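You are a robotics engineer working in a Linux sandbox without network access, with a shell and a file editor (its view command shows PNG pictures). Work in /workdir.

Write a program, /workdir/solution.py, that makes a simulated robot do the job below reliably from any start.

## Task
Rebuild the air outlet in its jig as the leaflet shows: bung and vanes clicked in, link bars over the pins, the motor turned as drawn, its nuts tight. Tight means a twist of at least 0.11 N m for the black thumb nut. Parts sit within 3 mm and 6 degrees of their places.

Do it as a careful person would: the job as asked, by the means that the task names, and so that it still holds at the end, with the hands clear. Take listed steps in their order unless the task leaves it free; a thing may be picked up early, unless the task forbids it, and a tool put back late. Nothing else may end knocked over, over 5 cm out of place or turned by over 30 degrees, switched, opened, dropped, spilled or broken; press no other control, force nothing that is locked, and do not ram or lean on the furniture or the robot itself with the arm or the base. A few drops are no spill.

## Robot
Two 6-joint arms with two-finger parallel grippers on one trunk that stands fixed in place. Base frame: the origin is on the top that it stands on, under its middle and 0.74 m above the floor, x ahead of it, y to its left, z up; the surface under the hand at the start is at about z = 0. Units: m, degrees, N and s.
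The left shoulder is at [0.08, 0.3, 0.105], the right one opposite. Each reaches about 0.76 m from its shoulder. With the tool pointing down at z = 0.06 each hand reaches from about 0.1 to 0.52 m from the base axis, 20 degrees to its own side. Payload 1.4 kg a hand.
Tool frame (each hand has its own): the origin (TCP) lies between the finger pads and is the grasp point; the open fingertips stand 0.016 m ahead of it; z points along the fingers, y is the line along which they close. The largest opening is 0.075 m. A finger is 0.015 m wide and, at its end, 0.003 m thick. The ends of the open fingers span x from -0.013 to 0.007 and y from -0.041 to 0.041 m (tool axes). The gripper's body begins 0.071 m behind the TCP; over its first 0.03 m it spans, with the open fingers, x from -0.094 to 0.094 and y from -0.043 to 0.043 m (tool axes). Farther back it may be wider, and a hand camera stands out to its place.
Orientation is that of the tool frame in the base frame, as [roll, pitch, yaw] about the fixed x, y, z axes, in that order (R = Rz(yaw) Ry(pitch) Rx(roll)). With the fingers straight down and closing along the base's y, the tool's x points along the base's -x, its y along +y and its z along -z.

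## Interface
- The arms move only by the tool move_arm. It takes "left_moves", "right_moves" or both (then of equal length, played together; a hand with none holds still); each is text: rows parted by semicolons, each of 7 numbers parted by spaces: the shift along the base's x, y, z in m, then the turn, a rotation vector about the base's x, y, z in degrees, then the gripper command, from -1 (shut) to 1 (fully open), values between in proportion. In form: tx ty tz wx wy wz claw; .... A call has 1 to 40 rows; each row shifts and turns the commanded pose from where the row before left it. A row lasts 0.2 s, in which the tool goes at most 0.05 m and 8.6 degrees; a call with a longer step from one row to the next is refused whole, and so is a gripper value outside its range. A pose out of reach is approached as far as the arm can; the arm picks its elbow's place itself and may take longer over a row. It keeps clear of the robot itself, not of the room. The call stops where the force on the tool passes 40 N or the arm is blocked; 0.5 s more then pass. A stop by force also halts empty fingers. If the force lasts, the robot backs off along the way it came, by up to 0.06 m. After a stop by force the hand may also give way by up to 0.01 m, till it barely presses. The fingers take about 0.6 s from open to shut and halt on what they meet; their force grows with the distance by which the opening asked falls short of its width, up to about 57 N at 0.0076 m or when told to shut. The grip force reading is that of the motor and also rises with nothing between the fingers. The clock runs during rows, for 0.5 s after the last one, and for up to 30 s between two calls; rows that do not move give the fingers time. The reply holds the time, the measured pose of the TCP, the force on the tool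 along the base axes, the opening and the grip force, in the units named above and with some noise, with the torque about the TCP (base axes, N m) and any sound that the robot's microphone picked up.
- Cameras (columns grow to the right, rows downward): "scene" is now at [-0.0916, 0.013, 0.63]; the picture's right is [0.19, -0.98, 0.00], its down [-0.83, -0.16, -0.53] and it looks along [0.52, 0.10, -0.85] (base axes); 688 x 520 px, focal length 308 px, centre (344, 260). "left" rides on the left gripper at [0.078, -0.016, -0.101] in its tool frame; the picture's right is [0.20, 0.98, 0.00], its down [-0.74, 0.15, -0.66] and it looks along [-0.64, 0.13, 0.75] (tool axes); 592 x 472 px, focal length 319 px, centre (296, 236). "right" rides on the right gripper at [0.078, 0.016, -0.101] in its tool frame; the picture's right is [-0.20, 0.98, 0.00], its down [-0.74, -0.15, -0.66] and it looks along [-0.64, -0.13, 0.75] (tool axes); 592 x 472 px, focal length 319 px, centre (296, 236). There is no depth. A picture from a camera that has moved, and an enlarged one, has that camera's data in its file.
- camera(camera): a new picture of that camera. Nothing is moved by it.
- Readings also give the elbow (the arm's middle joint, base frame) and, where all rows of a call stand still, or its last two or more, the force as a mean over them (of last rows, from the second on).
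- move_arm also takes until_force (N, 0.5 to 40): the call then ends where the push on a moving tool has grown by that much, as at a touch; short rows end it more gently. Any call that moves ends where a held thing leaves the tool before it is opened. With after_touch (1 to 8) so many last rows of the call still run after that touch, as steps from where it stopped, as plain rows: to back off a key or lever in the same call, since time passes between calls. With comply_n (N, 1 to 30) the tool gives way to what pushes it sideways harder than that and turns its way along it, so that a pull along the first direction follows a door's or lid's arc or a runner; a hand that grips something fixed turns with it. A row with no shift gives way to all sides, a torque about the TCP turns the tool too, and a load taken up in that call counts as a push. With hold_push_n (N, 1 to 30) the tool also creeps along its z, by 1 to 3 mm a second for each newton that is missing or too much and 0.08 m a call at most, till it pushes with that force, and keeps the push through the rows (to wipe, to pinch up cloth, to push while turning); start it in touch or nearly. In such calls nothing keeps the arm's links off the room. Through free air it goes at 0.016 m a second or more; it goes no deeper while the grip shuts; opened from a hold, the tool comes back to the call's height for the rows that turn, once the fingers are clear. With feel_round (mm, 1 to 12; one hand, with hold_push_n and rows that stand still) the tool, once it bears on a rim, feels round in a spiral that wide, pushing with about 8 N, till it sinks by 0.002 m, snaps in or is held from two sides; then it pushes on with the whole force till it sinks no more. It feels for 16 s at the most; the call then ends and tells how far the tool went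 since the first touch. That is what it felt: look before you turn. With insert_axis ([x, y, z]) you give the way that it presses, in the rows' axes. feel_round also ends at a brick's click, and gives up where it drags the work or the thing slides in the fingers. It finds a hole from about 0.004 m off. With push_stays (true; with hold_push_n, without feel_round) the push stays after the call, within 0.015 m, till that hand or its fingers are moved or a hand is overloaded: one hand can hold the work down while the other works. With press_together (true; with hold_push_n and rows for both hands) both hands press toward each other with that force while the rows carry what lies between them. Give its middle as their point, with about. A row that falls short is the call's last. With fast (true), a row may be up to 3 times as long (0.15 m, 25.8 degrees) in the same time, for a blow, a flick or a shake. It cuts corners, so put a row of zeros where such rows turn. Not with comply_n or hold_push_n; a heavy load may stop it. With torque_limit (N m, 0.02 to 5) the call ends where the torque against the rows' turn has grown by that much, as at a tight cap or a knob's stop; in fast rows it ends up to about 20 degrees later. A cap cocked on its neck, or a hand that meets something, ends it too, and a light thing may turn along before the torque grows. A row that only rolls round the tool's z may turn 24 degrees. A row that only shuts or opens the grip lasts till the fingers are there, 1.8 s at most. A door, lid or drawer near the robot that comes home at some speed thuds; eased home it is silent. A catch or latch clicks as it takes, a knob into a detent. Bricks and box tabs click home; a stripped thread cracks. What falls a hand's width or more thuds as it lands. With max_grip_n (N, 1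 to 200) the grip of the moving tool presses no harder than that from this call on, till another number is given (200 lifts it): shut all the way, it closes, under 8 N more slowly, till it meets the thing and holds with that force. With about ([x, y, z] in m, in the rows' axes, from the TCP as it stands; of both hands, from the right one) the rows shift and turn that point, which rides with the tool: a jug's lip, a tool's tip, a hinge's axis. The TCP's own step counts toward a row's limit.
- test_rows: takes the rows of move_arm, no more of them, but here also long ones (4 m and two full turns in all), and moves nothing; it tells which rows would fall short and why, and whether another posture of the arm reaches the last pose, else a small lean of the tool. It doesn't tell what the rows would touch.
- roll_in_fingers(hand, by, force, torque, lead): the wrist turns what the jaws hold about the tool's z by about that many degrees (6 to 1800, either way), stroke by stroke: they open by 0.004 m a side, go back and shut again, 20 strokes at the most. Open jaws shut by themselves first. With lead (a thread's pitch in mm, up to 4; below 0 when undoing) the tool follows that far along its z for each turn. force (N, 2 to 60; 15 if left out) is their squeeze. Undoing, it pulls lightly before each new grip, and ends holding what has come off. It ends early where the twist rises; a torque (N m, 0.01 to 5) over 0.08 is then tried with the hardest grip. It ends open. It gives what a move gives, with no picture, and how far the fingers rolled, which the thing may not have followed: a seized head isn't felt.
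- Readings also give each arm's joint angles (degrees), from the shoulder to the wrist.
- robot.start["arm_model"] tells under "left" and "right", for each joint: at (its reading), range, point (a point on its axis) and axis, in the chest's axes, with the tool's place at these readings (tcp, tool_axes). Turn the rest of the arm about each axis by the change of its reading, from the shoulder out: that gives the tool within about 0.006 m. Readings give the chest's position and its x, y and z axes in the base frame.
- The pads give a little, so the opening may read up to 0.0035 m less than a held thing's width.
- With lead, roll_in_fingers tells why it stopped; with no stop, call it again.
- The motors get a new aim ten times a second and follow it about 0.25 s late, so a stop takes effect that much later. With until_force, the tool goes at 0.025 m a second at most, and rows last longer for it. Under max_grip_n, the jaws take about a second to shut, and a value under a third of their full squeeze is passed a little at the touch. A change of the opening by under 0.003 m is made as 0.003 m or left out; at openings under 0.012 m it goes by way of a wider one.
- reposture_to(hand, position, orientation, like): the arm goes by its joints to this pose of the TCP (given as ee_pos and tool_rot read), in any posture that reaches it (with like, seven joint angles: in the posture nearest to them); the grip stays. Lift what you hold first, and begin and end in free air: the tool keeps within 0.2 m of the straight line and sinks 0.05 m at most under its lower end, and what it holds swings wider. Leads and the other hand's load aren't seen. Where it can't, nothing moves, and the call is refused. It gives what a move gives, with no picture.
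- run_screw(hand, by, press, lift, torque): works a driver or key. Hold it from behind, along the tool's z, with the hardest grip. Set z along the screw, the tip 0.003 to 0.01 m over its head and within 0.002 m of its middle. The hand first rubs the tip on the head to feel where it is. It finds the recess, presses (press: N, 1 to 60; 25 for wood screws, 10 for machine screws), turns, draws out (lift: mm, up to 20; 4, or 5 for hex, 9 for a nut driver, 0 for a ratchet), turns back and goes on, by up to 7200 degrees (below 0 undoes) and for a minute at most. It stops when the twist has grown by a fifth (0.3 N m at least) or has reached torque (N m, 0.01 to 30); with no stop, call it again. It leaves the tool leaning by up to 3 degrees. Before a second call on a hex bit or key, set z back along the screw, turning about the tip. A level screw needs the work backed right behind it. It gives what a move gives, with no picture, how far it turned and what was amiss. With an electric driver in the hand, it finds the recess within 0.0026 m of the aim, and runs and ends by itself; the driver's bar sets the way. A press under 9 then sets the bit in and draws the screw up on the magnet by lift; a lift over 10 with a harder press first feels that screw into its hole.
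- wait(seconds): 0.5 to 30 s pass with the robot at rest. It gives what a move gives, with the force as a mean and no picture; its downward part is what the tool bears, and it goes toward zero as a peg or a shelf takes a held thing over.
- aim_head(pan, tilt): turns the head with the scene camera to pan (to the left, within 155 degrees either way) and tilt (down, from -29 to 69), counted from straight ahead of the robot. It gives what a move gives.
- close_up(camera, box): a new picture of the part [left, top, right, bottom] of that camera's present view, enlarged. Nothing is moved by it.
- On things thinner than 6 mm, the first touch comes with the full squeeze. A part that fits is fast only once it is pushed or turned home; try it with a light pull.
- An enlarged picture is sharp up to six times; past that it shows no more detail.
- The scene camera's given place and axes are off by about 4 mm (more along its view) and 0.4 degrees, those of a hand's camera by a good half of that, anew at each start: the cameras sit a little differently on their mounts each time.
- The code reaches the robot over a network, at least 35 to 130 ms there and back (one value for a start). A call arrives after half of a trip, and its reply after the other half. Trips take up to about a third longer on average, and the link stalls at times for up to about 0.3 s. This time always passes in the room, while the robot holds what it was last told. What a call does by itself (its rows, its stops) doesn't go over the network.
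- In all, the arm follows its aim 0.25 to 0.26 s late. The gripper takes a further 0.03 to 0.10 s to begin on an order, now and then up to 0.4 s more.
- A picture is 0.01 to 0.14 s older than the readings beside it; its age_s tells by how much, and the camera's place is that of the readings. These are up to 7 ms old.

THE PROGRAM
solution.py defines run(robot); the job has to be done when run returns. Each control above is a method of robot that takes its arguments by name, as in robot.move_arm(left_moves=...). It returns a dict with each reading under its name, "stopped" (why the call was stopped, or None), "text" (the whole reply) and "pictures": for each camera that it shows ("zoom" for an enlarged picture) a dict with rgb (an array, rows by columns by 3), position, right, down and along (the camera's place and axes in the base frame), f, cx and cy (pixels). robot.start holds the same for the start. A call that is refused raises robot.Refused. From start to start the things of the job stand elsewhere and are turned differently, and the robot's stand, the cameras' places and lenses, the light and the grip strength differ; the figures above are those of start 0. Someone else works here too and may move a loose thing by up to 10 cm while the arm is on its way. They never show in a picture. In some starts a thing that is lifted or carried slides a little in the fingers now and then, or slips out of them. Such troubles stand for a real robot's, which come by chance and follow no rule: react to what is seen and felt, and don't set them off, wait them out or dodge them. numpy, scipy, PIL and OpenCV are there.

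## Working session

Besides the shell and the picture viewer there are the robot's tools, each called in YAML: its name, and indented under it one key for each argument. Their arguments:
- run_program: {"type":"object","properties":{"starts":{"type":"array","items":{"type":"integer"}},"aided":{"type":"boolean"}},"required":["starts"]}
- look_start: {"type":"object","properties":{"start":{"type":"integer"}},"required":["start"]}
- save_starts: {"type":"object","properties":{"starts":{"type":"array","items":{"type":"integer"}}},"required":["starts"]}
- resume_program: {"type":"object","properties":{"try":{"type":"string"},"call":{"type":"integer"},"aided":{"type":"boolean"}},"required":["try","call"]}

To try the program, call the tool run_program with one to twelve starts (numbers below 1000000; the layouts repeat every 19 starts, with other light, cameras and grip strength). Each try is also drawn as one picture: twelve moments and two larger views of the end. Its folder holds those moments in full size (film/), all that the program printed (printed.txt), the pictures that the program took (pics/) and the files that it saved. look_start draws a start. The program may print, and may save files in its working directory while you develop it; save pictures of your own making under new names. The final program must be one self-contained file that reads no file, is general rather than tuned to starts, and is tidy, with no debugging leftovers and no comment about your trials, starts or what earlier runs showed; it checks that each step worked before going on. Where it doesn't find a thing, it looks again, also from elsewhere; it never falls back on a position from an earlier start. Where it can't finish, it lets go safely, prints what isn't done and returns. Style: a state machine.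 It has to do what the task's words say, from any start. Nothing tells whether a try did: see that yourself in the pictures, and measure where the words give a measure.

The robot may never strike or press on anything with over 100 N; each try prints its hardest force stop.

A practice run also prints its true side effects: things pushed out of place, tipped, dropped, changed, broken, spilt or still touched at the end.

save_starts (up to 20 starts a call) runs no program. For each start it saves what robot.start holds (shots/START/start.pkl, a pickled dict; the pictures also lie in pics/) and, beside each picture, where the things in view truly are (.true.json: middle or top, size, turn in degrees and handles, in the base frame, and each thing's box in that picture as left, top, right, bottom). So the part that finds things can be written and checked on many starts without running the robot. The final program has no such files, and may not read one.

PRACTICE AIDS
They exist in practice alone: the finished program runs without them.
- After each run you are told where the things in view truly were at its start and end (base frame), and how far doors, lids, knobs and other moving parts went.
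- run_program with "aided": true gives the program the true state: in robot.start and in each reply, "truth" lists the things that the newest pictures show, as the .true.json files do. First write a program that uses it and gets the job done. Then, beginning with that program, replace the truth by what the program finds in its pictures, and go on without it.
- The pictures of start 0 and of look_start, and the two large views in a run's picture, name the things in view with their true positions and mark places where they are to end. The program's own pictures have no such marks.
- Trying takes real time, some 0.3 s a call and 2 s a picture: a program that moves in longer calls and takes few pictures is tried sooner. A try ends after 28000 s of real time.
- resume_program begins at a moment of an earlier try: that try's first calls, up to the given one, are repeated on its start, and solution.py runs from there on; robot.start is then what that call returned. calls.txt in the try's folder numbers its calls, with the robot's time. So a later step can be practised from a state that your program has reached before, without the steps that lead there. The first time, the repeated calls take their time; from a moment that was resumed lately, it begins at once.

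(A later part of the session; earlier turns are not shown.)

```bash
cd /workdir; cat src/e_arm.py
```

```text
# ----------------------------------------------------------------------------- arms

class Setback(Exception):
    """Something did not go as it should."""


class Stopped(Setback):
    """The robot ended a move early."""


class Chain:
    """Kinematics of one arm.  The methods take any number of postures at once."""

    USED = [0, 1, 3, 4, 5, 6]
    JOINTS = np.array([(0, 0, 0), (20, 0, 105), (20, 0, 369), (-40, 0, 614), (-40, 0, 688), (-40, 0, 688)]) * MM
    WRIST = np.array([-44, 0, -166.3]) * MM

    def __init__(self, start, side, foot=np.eye(4), tip=np.eye(4)):
        model = start["arm_model"][side]
        self.sign = 1 if side == "left" else -1
        self.range = np.radians(model["range"])[self.USED]
        self.foot = shift(*np.round(model["point"][0][:2], 3)) @ foot
        self.points = apply(self.foot, self.JOINTS)
        self.axes = np.array([-self.sign * EZ, EY, EY, EY, -self.sign * EX, EY]) @ self.foot[:3, :3].T
        self.upright = self.foot @ pose(self.JOINTS[5], rot(self.sign * EX * 90 * DEG)) @ pose(-self.WRIST) @ tip
        self.twists = np.zeros((6, 4, 4))
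        self.twists[:, :3, :3] = np.cross(np.eye(3), self.axes[:, None])
        self.twists[:, :3, 3] = np.cross(self.points, self.axes)

    def links(self, q):
        """How each link has moved from the upright posture."""
        angle = np.asarray(q)[..., None, None]
        t = np.eye(4) + np.sin(angle) * self.twists + (1 - np.cos(angle)) * (self.twists @ self.twists)
        for k in range(1, 6):
            t[..., k, :, :] = t[..., k - 1, :, :] @ t[..., k, :, :]
        return t

    def tool(self, q):
        return self.links(q)[..., 5, :, :] @ self.upright

    def joints(self, links):
        return np.einsum("...kij,kj->...ki", links[..., :3, :3], self.points) + links[..., :3, 3]

    def jacobian(self, q):
        links = self.links(q)
        tool = links[..., 5, :, :] @ self.upright
        axes = np.einsum("...kij,kj->...ki", links[..., :3, :3], self.axes)
        swing = np.cross(axes, tool[..., None, :3, 3] - self.joints(links))
        return tool, np.concatenate([swing, axes], -1).swapaxes(-1, -2)

    def balls(self, q, gap, load=np.zeros((0, 4))):
        """Middles and radii of the balls that cover the arm, its gripper and a load (balls in tool axes)."""
        links = self.links(q)
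        frames = [links[..., k, :, :] @ self.foot for k in range(5)] + [links[..., 5, :, :] @ self.upright]
        groups = [np.multiply(g, (MM, MM * self.sign, MM, MM)) for g in LINK_BALLS + [GRIPPER_BALLS]]
        groups += [FINGER_BALLS, load]
        middles = [g[:, :3] @ t[..., :3, :3].swapaxes(-1, -2) + t[..., None, :3, 3]
                   for g, t in zip(groups, frames + frames[-1:] * 2)]
        middles[6] += np.multiply.outer(gap, np.sign(FINGER_BALLS[:, 1:2]) / 2) * frames[5][..., None, :3, 1]
        return np.concatenate(middles, -2), np.concatenate(groups)[:, 3]

    def solve(self, goals):
        """Joint angles for tool poses, elbow up, and how far they keep from their limits."""
        moved = inv(self.foot) @ goals @ inv(self.upright) @ self.foot
        x, y, z = np.moveaxis(moved[..., :3, :3] @ self.JOINTS[5] + moved[..., :3, 3], -1, 0)
        bearing = np.arctan2(y, x)
        c, s = np.cos(bearing)[..., None], np.sin(bearing)[..., None]
        first, second, third = np.moveaxis(moved[..., :3, :3], -2, 0) * -self.sign
        first, second = c * first + s * second, c * second - s * first
        pitch = np.arctan2(first[..., 1], third[..., 1])
        sway = np.arccos(np.clip(-self.sign * second[..., 1], -1, 1))
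        roll = np.arctan2(second[..., 0], -second[..., 2])
        shoulder, elbow, knuckle, wrist = self.JOINTS[1:5] @ (1, 0, 1j)
        upper, fore = elbow - shoulder, knuckle - elbow
        reach = np.hypot(x, y) + 1j * z - (wrist - knuckle) * np.exp(-1j * pitch) - shoulder
        cosine = (abs(reach) ** 2 - abs(upper) ** 2 - abs(fore) ** 2) / abs(2 * upper * fore)
        bend = np.angle(fore / upper) + np.arccos(np.clip(cosine, -1, 1))
        lean = np.angle((upper + fore * np.exp(-1j * bend)) / reach)
        q = np.stack([-self.sign * bearing, lean, bend, wrap(pitch - lean - bend), sway, roll], -1)
        room = np.minimum(q - self.range[:, 0], self.range[:, 1] - q).min(-1)
        return q, np.minimum(room, 2 * (0.96 - cosine))


class Calibration:
    """How an arm differs from its readings, learnt from its camera's views of the frame.

    The unknowns, six each: the place of its foot, that of its tip, the joints' offsets,
    their sag, which grows with the tool's lever, and a rest that fades as the arm moves on.
    """

    PLAY = np.array([0.19, 0.07, 0.07, 0.07, 0.16, 0.08]) * DEG
    REST = 0.12 * DEG

    def __init__(self, start, side):
        self.start, self.side = start, side
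        self.chain = Chain(start, side)
        self.foot = self.chain.foot
        self.x = np.zeros(30)
        self.doubt = block_diag(spread(11, 11, 7, 0.7, 0.7, 0.9), spread(0.5, 0.5, 0.5, 0.2, 0.2, 0.2),
                                *(np.eye(6) * v ** 2 for v in (2 * DEG, 1.5 * DEG, self.REST)))
        self.slack = np.zeros(6)

    def error(self, q, slack):
        offsets, sag, rest = self.x[12:].reshape(3, 6)
        return offsets + sag * self.chain.jacobian(q)[1][..., 2, :] + rest - self.PLAY * slack

    def moved(self, by):
        self.slack = np.clip(self.slack + by / self.PLAY, -1, 1)
        kept = np.exp(-np.abs(by).max() / (30 * DEG))
        self.x[24:] *= kept
        self.doubt[24:] *= kept
        self.doubt[:, 24:] *= kept
        self.doubt[24:, 24:] += np.eye(6) * (1 - kept ** 2) * self.REST ** 2

    def expect(self, q, mount, thing):
        """A thing's pose in the camera's axes, and how it changes with the unknowns."""
        def motion(origin):
            return adjoint(inv(thing) @ origin)

        tool, jacobian = self.chain.jacobian(q + self.error(q, self.slack))
        joints = motion(pose(tool[:3, 3])) @ jacobian
        return inv(tool @ mount) @ thing, -np.hstack([motion(self.foot), motion(tool), joints,
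                                                      joints * jacobian[2], joints])

    def observe(self, q, mount, frame, fit):
        noise = fit.covariance + spread(0.05, 0.05, 0.05, 0.02, 0.02, 0.02)
        before = self.x
        for _ in range(3):
            seen, slope = self.expect(q, mount, frame)
            gain = self.doubt @ slope.T @ np.linalg.inv(slope @ self.doubt @ slope.T + noise)
            self.x = before + gain @ (as_six(inv(seen) @ fit.pose) + slope @ (self.x - before))
            self.chain = Chain(self.start, self.side, offset(self.x[:6]), offset(self.x[6:12]))
        self.doubt = self.doubt - gain @ slope @ self.doubt
        self.doubt = (self.doubt + self.doubt.T) / 2


class Arm:
    """One arm: what it reads, what it was last told, and how its joints trail that.

    A joint comes to rest a dead band short of its aim, so each aim is set that much
    ahead of the angle wanted.  The band and a bias are learnt from every free move.
    Tool poses given to or by an arm are true ones, as far as the calibration knows.
    """

    BAND = np.array([0.5, 1.1, 1.0, 1.5, 1.15, 0.95]) * DEG
    STIFFNESS = np.array([80, 80, 80, 10, 10, 10])

    def __init__(self, robot, side):
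        self.robot, self.side = robot, side
        self.motors, self.calibration = Chain(robot.start, side), Calibration(robot.start, side)
        self.q, self.claw = np.radians(robot.start[side + "_joint angles"])[Chain.USED], 1.0
        self.lag = np.c_[np.zeros(6), self.BAND]
        self.lag_doubt = np.eye(2) * (self.BAND[:, None, None] * 0.4) ** 2
        self.clicked, self.trail, self.mishaps = False, [], []
        self.take(robot.start)
        self.aim = self.motors.tool(self.q)

    def take(self, reply):
        """Takes the readings; the finer ones of the tool's place sharpen the angles."""
        q = np.radians(reply[self.side + "_joint angles"])[Chain.USED]
        tool, jacobian = self.motors.jacobian(q)
        swing, miss = jacobian[:3], reply[self.side + "_ee_pos"] - tool[:3, 3]
        self.set_angles(q + swing.T @ np.linalg.solve(swing @ swing.T + 0.02 * np.eye(3), miss))
        self.gap = reply[self.side + "_finger_gap"]
        self.torque = np.array(reply[self.side + "_wrist_torque"])
        self.clicked |= any(word in str(reply.get("heard")) for word in ("snap", "click"))
        self.reply = reply

    def set_angles(self, q):
        self.calibration.moved(q - self.q)
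        self.q = q

    @property
    def chain(self):
        return self.calibration.chain

    def true_angles(self):
        return self.q + self.calibration.error(self.q, self.calibration.slack)

    def tool(self):
        return self.chain.tool(self.true_angles())

    def balls(self):
        return self.chain.balls(self.true_angles(), self.gap)

    def postures(self, tools):
        path, room = self.chain.solve(np.array(tools))
        if room.min() < 0:
            raise Setback("the %s arm does not reach there" % self.side)
        return path

    def steer(self, goal, step=6 * MM, **options):
        """Moves the tool along a straight line."""
        first = self.tool()
        move, twist = goal[:3, 3] - first[:3, 3], rotvec(goal @ inv(first))
        n = int(max(np.linalg.norm(move) / step, np.linalg.norm(twist) * 0.2 / step)) + 1
        self.follow(self.postures([pose(first[:3, 3] + s * move, rot(s * twist) @ first[:3, :3])
                                   for s in np.arange(1, n + 1) / n]), **options)

    def approach(self, goal, run_up, distance, angle, tries=3):
        """Steers to a pose.  Joints stick in small moves, so a miss is mended with a new run-up."""
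        for k in range(tries):
            if close_to(self.tool(), goal, distance, angle):
                break
            if np.linalg.norm(goal[:3, 3] - self.tool()[:3, 3]) < 0.6 * np.linalg.norm(run_up) or k:
                self.steer(pose(-run_up) @ goal)
            self.steer(goal)

    def travel(self, way):
        """Goes from posture to posture, slowing down at each."""
        path = []
        for a, b in zip(way, way[1:]):
            tips = self.chain.tool(np.linspace(a, b, 6))[:, :3, 3]
            length = np.linalg.norm(np.diff(tips, axis=0), axis=1).sum()
            s = np.linspace(0, 1, int(max(length / 0.022, np.abs(b - a).max() / (5 * DEG))) + 3)[1:, None]
            path += list(a + (b - a) * (s - 0.11 * np.sin(2 * np.pi * s)))
        self.follow(np.array(path), rest=3)

    def send(self, aims, **options):
        """Moves the aim through some poses, in rows that are rounded as the robot rounds them."""
        rows = []
        for aim in aims:
            move, twist = aim[:3, 3] - self.aim[:3, 3], rotvec(aim @ inv(self.aim)) / DEG
            n = int(max(np.linalg.norm(move) / 0.048, np.linalg.norm(twist) / 8.3)) + 1
            row = np.r_[(move / n).round(4), (twist / n).round(2), self.claw]
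            rows += [" ".join("%.4f" % v for v in row)] * n
            self.aim = pose(self.aim[:3, 3] + n * row[:3], rot(n * row[3:6] * DEG) @ self.aim[:3, :3])
        for k in range(0, len(rows), 40):
            self.take(self.robot.move_arm(**{self.side + "_moves": ";".join(rows[k:k + 40])}, **options))
            trouble = self.reply["stopped"] or ("out of reach" in self.reply["text"] and "a pose is out of reach")
            if trouble:
                self.reset_aim()
                raise Stopped(trouble)

    def reset_aim(self):
        """Sets an aim that is no longer known to where the tool is."""
        self.aim = self.motors.tool(self.q)
        with suppress(self.robot.Refused):
            self.take(self.robot.reposture_to(
                hand=self.side, position=self.aim[:3, 3].tolist(), like=self.reply[self.side + "_joint angles"],
                orientation=Rotation.from_matrix(self.aim[:3, :3]).as_euler("xyz", degrees=True).tolist()))
        self.lag[:, 0] = 0
        self.lag_doubt[:, 0, 0] += (0.7 * self.BAND) ** 2

    def give(self, q, force, point):
        """How far the aims have to lead the joints for a force (N) at a point."""
        tool, jacobian = self.chain.jacobian(q)
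        return jacobian.T @ np.r_[force, np.cross(point - tool[:3, 3], force)] / self.STIFFNESS

    def follow(self, path, rest=2, free=True, give=0, **options):
        """Goes through true postures, with all joints starting and arriving together."""
        begin = self.true_angles()
        steps = np.diff(np.vstack([begin, path]), axis=0)
        ways = np.clip(steps * min(len(steps), 4) / (0.12 * DEG), -1, 1) ** 3
        slack = self.calibration.slack + (ways - self.calibration.slack) * np.abs(ways)
        angles = path - self.calibration.error(self.q + path - begin, slack)
        leads = self.lag[:, 0] + self.lag[:, 1] * ways + give
        aims = np.vstack([self.q + leads[0], angles + leads] + [angles[-1] + leads[-1]] * rest)
        aims = np.clip(aims, *(self.chain.range + (0.01, -0.01)).T)
        before = self.q
        self.send(self.motors.tool(aims), **options)
        if free and np.abs(angles[-1] - self.q).max() > 4 * DEG:
            self.reset_aim()
        elif free:
            last_leg = np.abs(np.sum(steps * (np.cumprod((steps * steps[-1] > 0)[::-1], 0)[::-1]), 0))
            self.learn(aims[-1], ways[-1], np.minimum(last_leg, np.abs(self.q - before) + last_leg / 2),
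                       np.abs(steps).sum(0))

    def press(self, goal, force, point=None):
        """Leans on something: aims as far past a tool pose as gives a force (N) at a point."""
        wanted = self.postures(goal)
        give = self.give(wanted, force, goal[:3, 3] if point is None else point)
        ways = np.linalg.lstsq(self.chain.jacobian(wanted)[1], np.r_[unit(force), 0, 0, 0], rcond=0.01)[0] * 2 * MM
        lead = self.lag[:, 0] + self.lag[:, 1] * np.clip(ways / (0.12 * DEG), -1, 1) ** 3
        aim = self.motors.tool(self.q + wanted - self.true_angles() + give + lead)
        self.send([self.aim @ offset(as_six(inv(self.aim) @ aim) * s) for s in (1 / 3, 2 / 3, 1, 1)])

    def learn(self, aim, ways, last_leg, travel):
        for j in range(6):
            doubt, h = self.lag_doubt[j], np.array([1.0, ways[j]])
            doubt += np.diag([0.02, 0.015]) * self.BAND[j] ** 2 * min(travel[j] / (5 * DEG) + 0.15, 1.5)
            if abs(ways[j]) == 1 and last_leg[j] > 0.15 * DEG:
                noise = (0.1 * self.BAND[j]) ** 2 * (1 + (0.5 * DEG / last_leg[j]) ** 2)
                miss = aim[j] - self.q[j] - h @ self.lag[j]
                gain = doubt @ h / max(h @ doubt @ h + noise, (miss / 3) ** 2)
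                self.lag[j] += gain * miss
                doubt -= np.outer(gain, h @ doubt)
        self.lag[:, 1] = np.clip(self.lag[:, 1], 0.3 * self.BAND, 2.2 * self.BAND)

    def grip(self, gap, **options):
        """Sets the fingers.  If something keeps them from opening, they are not left to bear on it."""
        self.claw = float(np.clip(2 * gap / OPEN - 1, -1, 1))
        self.send([self.aim] * 2, **options)
        if 5 * MM < self.gap < min(gap, OPEN) - 3.5 * MM:
            self.grip(self.gap - 2.5 * MM)


class Eye:
    """A camera.  On a hand, its true place follows from the calibration and from its fingers."""

    def __init__(self, robot, name, arm=None):
        self.robot, self.name, self.arm = robot, name, arm
        self.whole = Picture(robot.start["pictures"][name])
        self.cast = self.whole.cast()
        if arm:
            self.mount = self.told_mount = inv(arm.motors.tool(arm.q)) @ self.whole.pose
            self.whole.mask(fingers(0.04).at(inv(self.mount)), 5 * MM)

    def pose(self):
        return self.arm.tool() @ self.mount if self.arm else self.whole.pose

    def look(self, points=None, most=4.0):
        """A new picture, enlarged so far that it just holds the points (base axes)."""
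        size = self.whole.size
        if points is not None:
            pixels = np.clip(self.whole.project(apply(inv(self.pose()), points)), 0, size)
            low, high = pixels.min(0), pixels.max(0)
            half = size / 2 * max(np.max((high - low) / size), 1 / most)
            middle = np.clip((low + high) / 2, half, size - half)
        if points is None or half[0] > 0.45 * size[0]:
            picture = Picture(self.robot.camera(camera=self.name)["pictures"][self.name])
        else:
            frame = [int(v) for v in np.r_[middle - half, middle + half]]
            picture = Picture(self.robot.close_up(camera=self.name, box=frame)["pictures"]["zoom"])
        picture.tints -= np.float32(self.cast)
        if self.arm:
            self.arm.set_angles(self.arm.motors.solve(picture.pose @ inv(self.told_mount))[0])
            picture.pose = self.pose()
            picture.hide(fingers(self.arm.gap).at(inv(self.mount)))
        return picture

    def find_mount(self):
        """Finds where the camera sits from its view of the open fingers."""
        shape, told = fingers(self.arm.gap), inv(self.told_mount)
        picture = self.look(apply(self.arm.tool(), np.array([(0, -52, 22), (0, 52, 22), (0, 0, -20)]) * MM))
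        picture.cover = Shape()
        doubt = spread(2.5, 2.5, 2.5, 0.25, 0.25, 0.25)
        fits = [fit_shape(shape, [picture], told @ shift(*start), doubt, reach=(20, 12, 8, 4, 3), prior=told)
                for start in 3 * MM * np.vstack([(0, 0, 0), np.eye(3), -np.eye(3)])]
        fit = max(fits, key=lambda f: f.support)
        if fit.support > 0.6:
            self.mount = inv(fit.pose)
        return fit.support > 0.6

    def find_frame(self, picture, model, frame, obstacles):
        """Fits the frame in a picture just taken and, if it fits, learns from that."""
        calibration = self.arm.calibration
        guess, slope = calibration.expect(self.arm.q, self.mount, frame)
        doubt = slope @ calibration.doubt @ slope.T
        wide = 4 * doubt + spread(2, 2, 2, 1, 1, 1)
        fit = fit_shape(model.shape, [picture], guess, wide, obstacles, (10, 6, 4, 3))
        if fit.support < 0.8 or np.trace(doubt[:3, :3]) > (5 * MM) ** 2:
            other = locate(model, picture, guess, doubt + spread(2, 2, 2, 0.7, 0.7, 0.7), obstacles, 2500)
            other = fit_shape(model.shape, [picture], other.pose, wide, obstacles, (4, 3))
            fit = max(fit, other, key=lambda f: f.support)
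        self.last = fit
        if fit.support < 0.65 or fit.count < 40:
            return False
        calibration.observe(self.arm.q, self.mount, frame, fit)
        picture.pose = self.pose()
        return True
```

```bash
cd /workdir; cat src/h_plan.py exp/dbg.py dev.py
```

```text
# ------------------------------------------------------------------------- planning

def spacing(middles, radii, others, other_radii):
    """The narrowest gap between two sets of balls."""
    squares = (np.sum(middles ** 2, -1)[..., None] + np.sum(others ** 2, -1)[..., None, :]
               - 2 * middles @ others.swapaxes(-1, -2))
    return (np.sqrt(np.abs(squares)) - radii[:, None] - other_radii).min((-1, -2))


class Space:
    """The room that one arm has among the things, the walls and the rest of the robot."""

    MARGIN, FLOOR = 0.018, 0.06
    NO_LOAD = np.zeros((0, 4))
    SIGHT = unit((-78, 0, 101))
    # Among an arm's balls: those of its foot and upper arm, those of its hand, those that the robot
    # itself guards, and how much slimmer it takes the links, the gripper, the camera and the fingers.
    TRUNK, HAND, GUARDED = slice(7), slice(15, None), np.r_[7:28, 28:88:5]
    SLIMMER = np.repeat([12, 0, 25, 3], [15, 9, 4, 60]) * MM

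    def __init__(self, world, arm, other, posture, without=(), caution=1.0):
        self.arm, self.chain, self.caution = arm, arm.chain, caution
        far, right, left = world.walls()
        middles, radii = other.chain.balls(posture, other.gap)
        balls = np.r_[np.c_[middles, radii][radii > 0.012], [(*other.chain.tool(posture)[:3, 3], 0.05)],
                      MAST_BALLS + (0, 0, 0, 0.008)]
        self.solids = join([world.shapes(without), solid((far + 0.02, -2, 0), (2, 2, 2)),
                            solid((-2, -2, 0), (2, right, 2)), solid((-2, left, 0), (2, 2, 2))]
                           + [BASE_PLATE.at(a.chain.foot) for a in (arm, other)]
                           + [solid(ball[:3] - ball[3], ball[:3] + ball[3], ball[3]) for ball in balls])

    def clearance(self, q, gap, load=NO_LOAD, floor=0.0):
        """How far postures keep from everything; the farther from the fingertips, the more is allowed for."""
        middles, radii = self.chain.balls(q, gap, load)
        own = spacing(middles[..., self.HAND, :], radii[self.HAND], middles[..., self.TRUNK, :], radii[self.TRUNK])
        middles, radii = middles[..., 3:, :], radii[3:]
        radii = radii + max(self.caution, -0.2) * np.minimum(0.35 * radii, 6 * MM) - 0.5 * MM
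        return np.min([self.solids.distance(middles, radii).min(-1), (middles[..., 2] - radii).min(-1) - floor,
                       own, self.leeway(q)], 0)

    def leeway(self, q):
        """How far postures keep from where the robot, going by its readings, would turn the arm aside."""
        middles, radii = self.arm.motors.balls(q - self.arm.calibration.error(q, 0), OPEN / 2)
        outer = middles[..., self.GUARDED, :], (radii - self.SLIMMER)[self.GUARDED]
        guard = spacing(*outer, GUARD_BALLS[:, :3], GUARD_BALLS[:, 3])
        own = spacing(outer[0][..., 4:, :], outer[1][4:], middles[..., self.TRUNK, :], radii[self.TRUNK] + 0.016)
        return np.minimum(guard, own) - 0.003 - 0.011 * self.caution

    def rate(self, tools, openings, widths, rise):
        """The cost of working at tool poses, to be left backward when empty and upward when loaded.

        Postures like those in which the arm has just had a mishap cost more.
        """
        stages = np.array([tools, tools @ shift(z=-0.03), shift(z=rise) @ tools, standoff(tools)])
        q, room = self.chain.solve(stages)
        room = room.min(0)
        ok = room > 3 * DEG
        cost = np.full(ok.shape, np.inf)
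        openings, widths = (np.broadcast_to(x, ok.shape)[ok] for x in (openings, widths))
        clear = np.full(ok.sum(), 0.03)
        for stage, gap in ((0, openings), (0, widths), (1, openings), (2, widths)):
            left = clear > 0
            clear[left] = np.minimum(clear[left], self.clearance(q[stage][ok][left], gap[left]))
        reach = np.linalg.norm(tools[ok][:, :2, 3] - self.chain.points[0, :2], axis=1)
        slant = np.arccos(-tools[ok][:, 2, :3] @ self.SIGHT)
        excess = np.array([1 - clear / (4 * MM), 1 - room[ok] / (15 * DEG), 7 * (reach - 0.35), slant / (15 * DEG) - 4])
        cost[ok] = np.where(clear > 0, np.maximum(0, excess).sum(0), np.inf)
        for posture in self.arm.mishaps:
            cost += 2 * np.exp(-np.sum((q[0] - posture) ** 2, -1) / (25 * DEG) ** 2)
        return cost

    def viewpoints(self):
        """Postures, clear of everything, from which to look round."""
        x, y, _ = self.chain.points[0]
        q, room = self.chain.solve(np.array([
            hand((x + reach * np.cos(bearing), y + reach * np.sin(bearing), height), bearing + yaw * DEG, tilt * DEG)
            for bearing in np.arange(-90, 91, 15) * DEG for reach in (0.16, 0.24, 0.32, 0.42)
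            for height, tilt in ((0.125, -5), (0.15, 8), (0.21, 24)) for yaw in (-80, -40, 0, 40, 80)]))
        q = q[room > 5 * DEG]
        return q[self.clearance(q, OPEN, floor=self.FLOOR) > self.MARGIN + 0.005]

    def raised(self, q):
        """Postures over a given one, the higher ones tipped up as far as need be."""
        tool, jacobian = self.chain.jacobian(q)
        goals = [[pose(tool[:3, 3] + (0, 0, up), rot(-tip * DEG * jacobian[3:, 1]) @ tool[:3, :3])
                  for tip in (0, 8, 16, 25, 35, 50)] for up in (0.025, 0.05, 0.08, 0.11, 0.15)]
        found, room = self.chain.solve(np.array(goals))
        return [row[ok][0] for row, ok in zip(found, room > 4 * DEG) if ok.any()]

    def route(self, goal, gap, load):
        """Postures through which the arm gets to a goal, well clear of everything, or None."""
        floor = self.FLOOR
        ends = np.array([self.arm.true_angles(), goal])
        tips = self.chain.tool(ends)[:, :3, 3]
        draws = ends[0] + RANDOM.choice([0, 0.5, 1], (150, 1)) * (ends[1] - ends[0])
        draws += RANDOM.normal((0, -12, 0, -5, 0, 0), (12, 12, 15, 12, 8, 15), draws.shape) * DEG
        draws = np.clip(draws, *(self.chain.range + (0.1, -0.1)).T)
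        draws = draws[(draws[:, 2] > 35 * DEG) & (self.clearance(draws, gap, load, floor) > self.MARGIN)]
        nodes = np.array([*ends, *self.raised(ends[0]), *self.raised(ends[1]), *draws[:50]])
        lengths = np.linalg.norm((nodes[:, None] - nodes) * (1, 1.2, 1, 0.6, 0.5, 0.3), axis=2) + 0.05

        def free(a, b, share):
            qs = np.linspace(a, b, int(np.abs(b - a).max() / (2 * DEG)) + 3)
            away = np.linalg.norm(self.chain.tool(qs)[:, None, :3, 3] - tips, axis=2)
            for height, start, slope in ((floor, above, 0.6), (-1, beside, 0.3)):
                need = np.minimum(self.MARGIN, (start - 2 * MM + slope * away).min(1))
                if np.any(self.clearance(qs, gap, load, height) < np.where(need > 0, share * need, need)):
                    return False
            return True

        above, beside = self.clearance(ends, gap, load, floor), self.clearance(ends, gap, load, -1)
        for share in (1, 0.3):
            graph, known = lengths.copy(), set()
            for _ in range(250):
                before = dijkstra(graph, indices=1, return_predecessors=True)[1]
                if before[0] < 0:
                    break
                way = [0]
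                while way[-1] != 1:
                    way.append(before[way[-1]])
                for a, b in zip(way, way[1:]):
                    if (a, b) not in known and not free(nodes[a], nodes[b], share):
                        graph[a, b] = graph[b, a] = 0
                        break
                    known.add((a, b))
                else:
                    return nodes[way]
        return None


def standoff(tools):
    """From where a part is first looked at before it is taken."""
    return shift(z=0.022) @ tools @ shift(z=-0.025)


class Move:
    """One carry: which arm takes a part how, and where it puts it."""

    def __init__(self, arm, grasp, taken, put, final, cost):
        self.arm, self.grasp, self.taken, self.put, self.final, self.cost = arm, grasp, taken, put, final, cost


def plan_move(world, spaces, thing, seat, hold=None):
    """The first carry of the cheapest way to bring a part to its seat, or None.

    Where no grasp suits both places, the part is set down on the way, once or more.
    A part in the hand goes on as it is held; with no seat it is only set down.
    """
    kind = thing.kind
    ways = [(space, grasp) for space in spaces for grasp in kind.grasps]
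    poses, openings, widths, own = (np.array([getattr(g, k) for g in kind.grasps])
                                    for k in ("pose", "opening", "width", "cost"))

    def rate(places, rise):
        """For each place and way: the cost, and the turn of the part that gives it."""
        tools = places[:, None, None] @ kind.symmetries[:, None] @ poses
        costs = [space.rate(tools, openings, widths, rise) + own / 2 for space in spaces]
        if hold:
            space = next(space for space in spaces if space.arm is hold.arm)
            costs.append(space.rate(places[:, None, None] @ kind.symmetries[:, None] @ inv(hold.pose),
                                    hold.grasp.opening, hold.grasp.width, rise))
        costs = np.concatenate(costs, 2)
        return costs.min(1), costs.argmin(1)

    (start,), (start_turn,) = rate(thing.pose[None], 0.02)
    if hold:
        ways.append((None, hold.grasp))
        start = np.r_[np.full(len(ways) - 1, np.inf), 0]
    places = (thing.pose if seat is None else seat)[None]
    costs, turns = rate(places, kind.entry + 0.012)
    ahead = np.array([np.inf if seat is None else 0])
    if np.isfinite(start).any() and (start + costs[0]).min() + ahead[0] > 3.5:
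        spots, spot_costs = relay_places(world, thing)
        for batch in spots:
            more = rate(batch, 0.02)
            places, costs, turns = np.r_[places, batch], np.r_[costs, more[0]], np.r_[turns, more[1]]
        spot_costs = np.r_[0, spot_costs] + 2.5
        ahead = np.r_[ahead, spot_costs[1:] + (50 if hold else np.inf)]
        for _ in range(3):
            holding = (costs + ahead[:, None]).min(0)
            holding[len(spaces) * len(poses):] = np.inf
            ahead[1:] = np.minimum(ahead, spot_costs + (costs + holding).min(1))[1:]
    total = start + costs + ahead[:, None]
    place, way = np.unravel_index(total.argmin(), total.shape)
    if not np.isfinite(total.min()):
        return None
    space, grasp = ways[way]
    return Move(space.arm if space else hold.arm, grasp, kind.symmetries[start_turn[way]],
                places[place] @ kind.symmetries[turns[place, way]], place == 0, total.min())


def relay_places(world, thing):
    """Poses in which a part may be set down on bare table, spot by spot, and their costs."""
    kind = thing.kind
    points, room = world.free_spots(thing)
    merit = np.minimum(room, 0.1) - 0.15 * np.abs(np.hypot(points[:, 0] - 0.06, abs(points[:, 1]) - 0.3) - 0.28)
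    merit -= 0.1 * np.abs(points[:, 1])
    others = world.shapes([thing])
    batches, costs = [], []
    while len(points) and len(batches) < 8:
        best = merit.argmax()
        yaws = np.arange(0, 360, 30) * DEG
        found = [(flat_pose(*points[best], yaw) @ rest, 0.7 * k - 10 * merit[best] + 1)
                 for k, rest in enumerate(kind.rests)
                 for yaw in (yaws[:-(-12 // len(kind.symmetries))] if abs(rest[2, 2]) > 0.99 else yaws)]
        found = [(t, cost) for t, cost in found if others.distance(apply(t, kind.dots)).min() > 0.02]
        if found:
            batches.append(np.array([t for t, _ in found]))
            costs += [cost for _, cost in found]
        keep = np.linalg.norm(points - points[best], axis=1) > 0.09
        points, merit = points[keep], merit[keep]
    return batches, np.array(costs)
# ---- development hooks (never part of the final program)
import pickle,time,sys
np.set_printoptions(precision=1,suppress=True,linewidth=200)
LOGF=open('log.txt','w'); T0=time.time(); DUMP=[]; NOTE=[0]; JOB=[None]; SAVE=[True]
def L(*a):
    j=JOB[0]; print('%4d'%CALLS[0],*a,file=LOGF,flush=True)
def six(T): return as_six(T)*np.r_[[1000]*3,[1/DEG]*3]
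def note(tag,pic,*items):
    im=np.ascontiguousarray((255*(pic.rgb[:,:,::-1]/255.)**.6).astype(np.uint8))
    for sh,T in items:
        o=Outline(sh,T,pic,step=4,most=3000)
        for p,b in zip(np.round(o.pixels).astype(int),o.border): im[p[1],p[0]]=(0,0,255) if b else (0,255,255)
    NOTE[0]+=1; cv2.putText(im,'%d c%d %s'%(NOTE[0],CALLS[0],tag),(4,14),0,.5,(0,255,255),1); cv2.imwrite('n%03d.jpg'%NOTE[0],im,[1,88]); return 'n%03d'%NOTE[0]
CALLS=[0]; LIMIT=[2700]; SKIP=[True]; SNAP=[None]
class Cut(Exception): pass
class Counted:
    def __init__(s,r): s.r=r; s.start=r.start; s.Refused=r.Refused
    def __getattr__(s,n):
        def f(**k):
            if time.time()-T0>LIMIT[0] or CALLS[0]>1800: raise Cut()
            r=getattr(s.r,n)(**k); CALLS[0]+=1
            if r.get('heard') or r.get('stopped'): L('   !!',r.get('heard'),r.get('stopped'))
            return r
        return f
_look=Eye.look
def look(s,*a,**k):
    p=_look(s,*a,**k); p.call=CALLS[0]; p.eye=s; return p
Eye.look=look
_locate=locate
def locate(model,picture,guess,doubt,obstacles=None,tries=1000):
    f=_locate(model,picture,guess,doubt,obstacles,tries); who=sys._getframe(1).f_code.co_name
    LAST.append((model,picture,guess,f)); return f
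LAST=[]; STATE=[None]
_fit=Scout.fit
def fit(s,picture,thing,guesses,doubts,expected):
    LAST.clear(); r=_fit(s,picture,thing,guesses,doubts,expected); m,p,g,f=max(LAST,key=lambda x:x[3].merit); T=p.pose@f.pose
    L('   fit',thing.kind.name,'OK' if r is not None else 'NO','sup %.2f n%d col %.2f sh %.2f'%(f.support,f.count,f.colour,f.share),'at',apply(T,thing.kind.middle)*1000,'yaw %.0f up %.2f'%(yaw_of(T)/DEG,T[2,2]),'moved',six(inv(g)@f.pose),note(thing.kind.name,p,(m.shape,f.pose)))
    DUMP.append(dict(what='fit',call=p.call,eye=p.eye.name,cast=p.eye.cast,pose=p.pose,kind=thing.kind.name,T=T,sup=f.support,n=f.count,col=f.colour,share=f.share,strayed=thing.strayed,state=STATE[0],holders=[v.holder for v in s.world.things if v.board is thing],obst=[(t.kind.name,t.pose) for t in s.world.known() if t is not thing and t.board is not thing],gap=p.eye.arm and p.eye.arm.gap,mount=p.eye.arm and p.eye.mount,ok=r is not None,doubts=doubts,guesses=guesses)); return r
Scout.fit=fit
_ff=Eye.find_frame
def ff(s,picture,model,frame,obstacles=None):
    t=s.arm.tool(); ok=_ff(s,picture,model,frame,obstacles); f=s.last; u=s.arm.tool()
    L('   frame',ok,'%.2f n%d'%(f.support,f.count),'tcp moved',(u[:3,3]-t[:3,3])*1000,rotvec(u@inv(t))/DEG,note('frame',picture,(model.shape,f.pose)) if not ok or f.support<.85 else ''); return ok
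Eye.find_frame=ff
_nt=World.note_table
def nt(s,p):
    _nt(s,p); DUMP.append(dict(what='survey',call=p.call,eye=p.eye.name,cast=p.eye.cast,pose=p.pose,covered=np.packbits(p.covered))); L('  survey',p.eye.name,p.pose[:3,3]*1000,'walls',np.array(s.walls())*1000,'lost',[t.kind.name for t in s.lost()])
World.note_table=nt
_lal=Job.look_at_load
def lal(s,*d):
    h=s.hold; H=h.pose; LAST.clear(); r=_lal(s,*d); fs=[x for x in LAST if x[0] is h.thing.kind.model]; p=fs[0][1]
    L('   held',' '.join('%.2f/%.2f'%(x[3].support,x[3].colour) for x in fs),'shift',(h.placed()[:3,3]-(h.arm.tool()@H)[:3,3])*1000,rotvec(inv(H)@h.pose)/DEG,note('held',p,(fs[0][0].shape,inv(s.eye.mount)@h.pose)))
    DUMP.append(dict(what='held',call=p.call,eye=p.eye.name,cast=p.eye.cast,pose=p.pose,kind=h.thing.kind.name,H0=H,H=h.pose,mount=s.eye.mount,gap=h.arm.gap,pads=h.grasp.pads,grasp=h.grasp.pose)); return r
Job.look_at_load=lal
def where(j):
    a=j.arm; r=a.reply; o='F%s gap %.1f'%(np.array(r[a.side+'_ft_force']),a.gap*1000)
    if j.hold and j.move: d=j.hold.placed()@inv(j.move.put); o='off %s %s '%((j.hold.placed()[:3,3]-j.move.put[:3,3])*1000,rotvec(d)/DEG)+o
    return o
for _n in ('steer','press'):
    def _w(f,n):
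        def g(s,goal,*a,**k):
            f(s,goal,*a,**k); t=s.tool(); L('     ',n,('%.0f'%np.linalg.norm(a[0])) if n=='press' else (t[:3,3]-goal[:3,3])*1000,where(JOB[0]))
        return g
    setattr(Arm,_n,_w(getattr(Arm,_n),_n))
_follow=Arm.follow
def follow(s,path,rest=2,free=True,**k):
    q0=s.q.copy(); b=s.true_angles(); lag=s.lag.copy(); a0=s.motors.solve(s.aim)[0]
    _follow(s,path,rest,free,**k); DUMP.append(dict(what='follow',call=CALLS[0],side=s.side,q0=q0,begin=b,path=np.array(path),lag=lag,a0=a0,aim=s.motors.solve(s.aim)[0],q=s.q.copy(),true=s.true_angles(),free=free,state=STATE[0],F=s.reply[s.side+'_ft_force']))
Arm.follow=follow
_swing=Job.swing
def swing(s,a,b,*r,**k):
    try: _swing(s,a,b,*r,**k)
    finally:
        t=s.arm.tool(); L('      swing %.0f>%.0f'%(a,b),'at %.0f'%(wrap(yaw_of(t)-yaw_of(s.nut_tools(0)))/DEG),'M',s.arm.torque*100,'off',(t-s.nut_tools(0))[:3,3]*1000,where(s))
Job.swing=swing
import io,zlib,base64,copy
class Pk(pickle.Pickler):
    def persistent_id(s,o):
        if isinstance(o,Counted): return ('robot',)
        if isinstance(o,Kind): return ('kind',o.name)
        if isinstance(o,Picture): return ('pic',o.f,o.centre,o.size,o.pose,o.covered)
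        if isinstance(o,dict) and 'arm_model' in o: return ('start',o['arm_model'])
        if isinstance(o,dict) and 'pictures' in o: return ('reply',{k:v for k,v in o.items() if k!='pictures'})
        if isinstance(o,type) and globals().get(o.__name__) is o: return ('class',o.__name__)
def snapshot(j):
    b=io.BytesIO(); Pk(b,2).dump(j); open('snap%04d.z'%CALLS[0],'wb').write(zlib.compress(b.getvalue()))
def restore(data,robot):
    class Un(pickle.Unpickler):
        def persistent_load(s,p):
            if p[0]=='robot': return robot
            if p[0]=='kind': return next(k for k in KINDS if k.name==p[1])
            if p[0]=='class': return globals()[p[1]]
            if p[0]=='start': return dict(arm_model=p[1])
            if p[0]=='reply': return p[1]
            o=Picture.__new__(Picture); o.f,o.centre,o.size,o.pose,o.covered=p[1:]; return o
    return Un(io.BytesIO(zlib.decompress(base64.b64decode(data)))).load()
_finish=Job.finish
def finish(s):
    if SKIP[0] and not s.step.done and s.world.frame is not None:
        print('SKIPPED',s.step.name); L('SKIPPED',s.step.name); s.let_go(); s.step.done=True; s.step.effort=s.step.setbacks=0; return State.CHOOSE
    return _finish(s)
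Job.finish=finish
for _s in State:
    if _s is State.DONE: continue
    def _w(f,n):
        def g(s):
            JOB[0]=s; STATE[0]=n; L(s.step.name,n,'t%.0f real%.0f'%(s.arm.reply['time_s'],time.time()-T0),s.arm.side,where(s))
            if n=='choose':
                try: snapshot(s)
                except Exception as e: L('no snapshot',repr(e))
            try: r=f(s)
            except Exception as e: L('  SETBACK',repr(e)); raise
            if n=='plan' and r in (State.PICK,State.INSERT,State.SET_DOWN):
                m=s.move; L('  move',m.arm.side,'final' if m.final else 'relay','cost %.1f'%m.cost,'to',m.put[:3,3]*1000,'lean %.0f>%.0f'%tuple(np.arccos(np.clip(-(T@m.grasp.pose)[2,2],-1,1))/DEG for T in (s.step.thing.pose,m.put)))
            if n=='survey':
                for t in s.world.things:
                    if not t.board: L('WORLD',t.kind.name,None if t.pose is None else (t.middle*1000,round(yaw_of(t.pose)/DEG)))
                l=s.world.known(LEAFLETS)
                if l: cv2.imwrite('leaf.png',s.scene.look(apply(l[0].pose@LEAN,np.array([(0,210,0),(130,210,0),(0,0,0),(130,0,0)])*MM),6).rgb[:,:,::-1])
            return r
        return g
    setattr(Job,_s.name.lower(),_w(getattr(Job,_s.name.lower()),_s.name.lower()))
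def run(robot):
    r=Counted(robot)
    try:
        if SNAP[0]:
            CALLS[0]=SNAP[0][0]; j=restore(SNAP[0][1],r); j.survey=lambda: State.CHOOSE
        else: j=Job(r)
        j.run()
    except Cut: print('CUT OFF in',j.step.name)
    finally: pickle.dump(DUMP,open('dump.pkl','wb'))
    print('calls',CALLS[0],'real %.0f'%(time.time()-T0))
import glob,json,pickle,os
import numpy as np, cv2
np.set_printoptions(precision=2,suppress=True,linewidth=180)
for _f in sorted(glob.glob('/workdir/src/*.py')): exec(compile(open(_f).read(),_f,'exec'),globals())
from mont import mont
def load(path):
    path=glob.glob(path if path.endswith('.png') else path+'*.png')[0]
    d=json.load(open(path[:-4]+'.json')); d['rgb']=cv2.imread(path)[:,:,::-1].copy(); p=Picture(d); p.name=path; return p
def canvas(pic,k=1,gamma=0.7):
    im=(255*(pic.rgb[:,:,::-1]/255.)**gamma).astype(np.uint8)
    return cv2.resize(im,None,fx=k,fy=k,interpolation=cv2.INTER_CUBIC) if k!=1 else np.ascontiguousarray(im)
def draw(im,pic,shape,placed,obst=None,k=1,col=(0,255,0),step=4):
    o=Outline(shape,placed,pic,obst,step=step,most=3000)
    for p,b in zip(o.pixels,o.border):
        q=np.round((p+0.5)*k-0.5).astype(int)
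        if 0<=q[0]<im.shape[1] and 0<=q[1]<im.shape[0]: im[q[1]:q[1]+(2 if k>1.5 else 1),q[0]:q[0]+(2 if k>1.5 else 1)]=col if b else (0,200,255)
    return im
def onplane(pic,px,z,T=None):
    T=pic.pose if T is None else T
    d=pic.ray(px)@T[:3,:3].T
    return T[:3,3]+d*((z-T[2,3])/d[...,2])[...,None]
def grid(pic,box,k,gamma=0.6,every=20):
    x0,y0,x1,y1=box
    im=canvas(pic,1,gamma)[y0:y1,x0:x1]; im=cv2.resize(im,None,fx=k,fy=k,interpolation=cv2.INTER_CUBIC)
    for x in range(-(-x0//every)*every,x1,every):
        X=int((x-x0+0.5)*k); cv2.putText(im,str(x),(X-10,10),0,0.35,(0,255,255),1)
        for y in range(-(-y0//every)*every,y1,every):
            Y=int((y-y0+0.5)*k); cv2.drawMarker(im,(X,Y),(0,255,255),0,5)
    for y in range(-(-y0//every)*every,y1,every): cv2.putText(im,str(y),(0,int((y-y0+0.5)*k)+4),0,0.35,(0,255,255),1)
    return im
def shapefit(fn,par,sig,groups,reach=(6,4,3,3),verbose=True):
    """groups: list of dict(pics=[..],pose=cam-from-object,doubt=..,obst=..)"""
    names=[k for k in par if sig.get(k,sig.get('*',1))>0]; p0=dict(par); par=dict(par); n=len(names)
    S=np.array([sig.get(k,sig.get('*',1)) for k in names])
    for g in groups: g.setdefault('prior',g['pose'].copy())
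    for span in reach:
        cache={}
        rows=[];offs=[];strs=[]
        N=n+6*len(groups)
        for gi,g in enumerate(groups):
            a=g.get('arg',())
            if a not in cache:
                sh=fn(par,*a); cache[a]=sh,[(fn({**par,k:par[k]+0.01},*a).ends-sh.ends)/0.01 for k in names]
            sh,d=cache[a]
            for pic in g['pics']:
                o=Outline(sh,g['pose'],pic,g.get('obst'),step=5,most=900)
                if len(o.edge)<4: continue
                p=apply(g['pose'],o.points)
                pull=np.c_[o.across,-np.sum(o.across*p[:,:2],1)/p[:,2]]*pic.f/p[:,2:]@g['pose'][:3,:3]
                A=np.zeros((len(p),N)); A[:,n+6*gi:n+6*gi+6]=np.c_[pull,np.cross(o.points,pull)]
                for j,dd in enumerate(d):
                    A[:,j]=np.sum(pull*(dd[o.edge,0]*(1-o.share[:,None])+dd[o.edge,1]*o.share[:,None]),1)
                w,s=o.search(pic,span); rows.append(A);offs.append(w);strs.append(s)
        A,offs,strs=map(np.concatenate,(rows,offs,strs))
        stiff=np.linalg.inv(__import__("scipy.linalg").linalg.block_diag(np.diag(S**2.),*[g["doubt"] for g in groups]))
        away=np.r_[[par[k]-p0[k] for k in names],np.concatenate([as_six(inv(g['prior'])@g['pose']) for g in groups])]
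        move=np.zeros(N)
        for width in np.geomspace(0.6*span,max(0.7,0.15*span),10):
            miss=offs-(A@move)[:,None]; w=strs*np.exp(-0.5*(miss/width)**2); w/=w.sum(1,keepdims=True)+0.25
            tot=w.sum(1)/(2+width**2); info=A.T@(A*tot[:,None])+stiff
            move=np.linalg.solve(info,A.T@((w*offs).sum(1)/(2+width**2))-stiff@away)
        for j,k in enumerate(names): par[k]+=move[j]
        for gi,g in enumerate(groups): g['pose']=g['pose']@offset(move[n+6*gi:n+6*gi+6])
    sd=np.sqrt(np.diag(np.linalg.inv(info)))
    if verbose:
        print('rms',np.sqrt((w*miss**2).sum()/w.sum()).round(2),'inl',w.sum(1).mean().round(2),' '.join('%s=%.2f(%.2f)'%(k,par[k],s) for k,s in zip(names,sd)))
    return par
def coarse(shape,pic,guess,obst=None,reach=40,turns=(0,)):
    """image shift search -> camera rotation"""
    g=cv2.GaussianBlur(pic.rgb.astype(np.float32),(0,0),1.5)
    gx=cv2.Sobel(g,-1,1,0)/8;gy=cv2.Sobel(g,-1,0,1)/8
    best=None
    for t in turns:
        T=turn(EZ,t*DEG)@guess
        o=Outline(shape,T,pic,obst,step=5,most=300)
        d=np.stack(np.meshgrid(np.arange(-reach,reach+1,2),np.arange(-reach,reach+1,2)),-1).reshape(-1,2)
        P=o.pixels[:,None]+d[None]
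        v=np.abs(pic.sample(P,gx)*o.across[:,None,:1]+pic.sample(P,gy)*o.across[:,None,1:]).max(2)
        sc=(v/(v+3)).mean(0); i=sc.argmax()
        if best is None or sc[i]>best[0]:
            c=o.pixels.mean(0); a,b=unit(pic.ray(c)),unit(pic.ray(c+d[i]))
            best=(sc[i],pose(rotation=rot(np.cross(a,b)))@T)
    return best[1]
def robust(sh,p,T,doubt,reach=60,turns=(-4,-2,0,2,4),scales=(0.94,1,1.06),obst=None):
    best=None
    for s in scales:
        G=T.copy(); G[:3,3]*=s
        G=coarse(sh,p,G,obst,reach=reach,turns=turns)
        f=fit_shape(sh,[p],G,doubt,obst,reach=(14,10,6,4,3))
        if best is None or f.support>best.support: best=f
    return best
def crop(im,pic,T,half=130,k=1,P=(0,0,0)):
    c=((pic.project(apply(T,np.array(P)*MM))+.5)*k).astype(int); im=cv2.copyMakeBorder(im,400,400,400,400,0); c+=400
    return im[c[1]-half:c[1]+half,c[0]-half:c[0]+half]
_PM={}
def pic(run,d):
    """picture of a dump entry (or call number) of a run"""
    if run not in _PM:
        calls=[int(l.split()[0]) for l in open('/workdir/runs/%s/calls.txt'%run) if l.split()[-1] in('camera','close_up')]
        fs=sorted((f for f in glob.glob('/workdir/runs/%s/pics/*.png'%run) if not os.path.basename(f).startswith('000')),key=lambda f:int(os.path.basename(f).split('_')[0]))
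        _PM[run]=dict(zip(calls,fs))
    if not isinstance(d,dict): return load(_PM[run][d])
    p=load(_PM[run][d['call']]); p.pose=d['pose']; p.tints-=np.float32(d['cast']); return p
def dump(run): return pickle.load(open('/workdir/runs/%s/dump.pkl'%run,'rb'))
```

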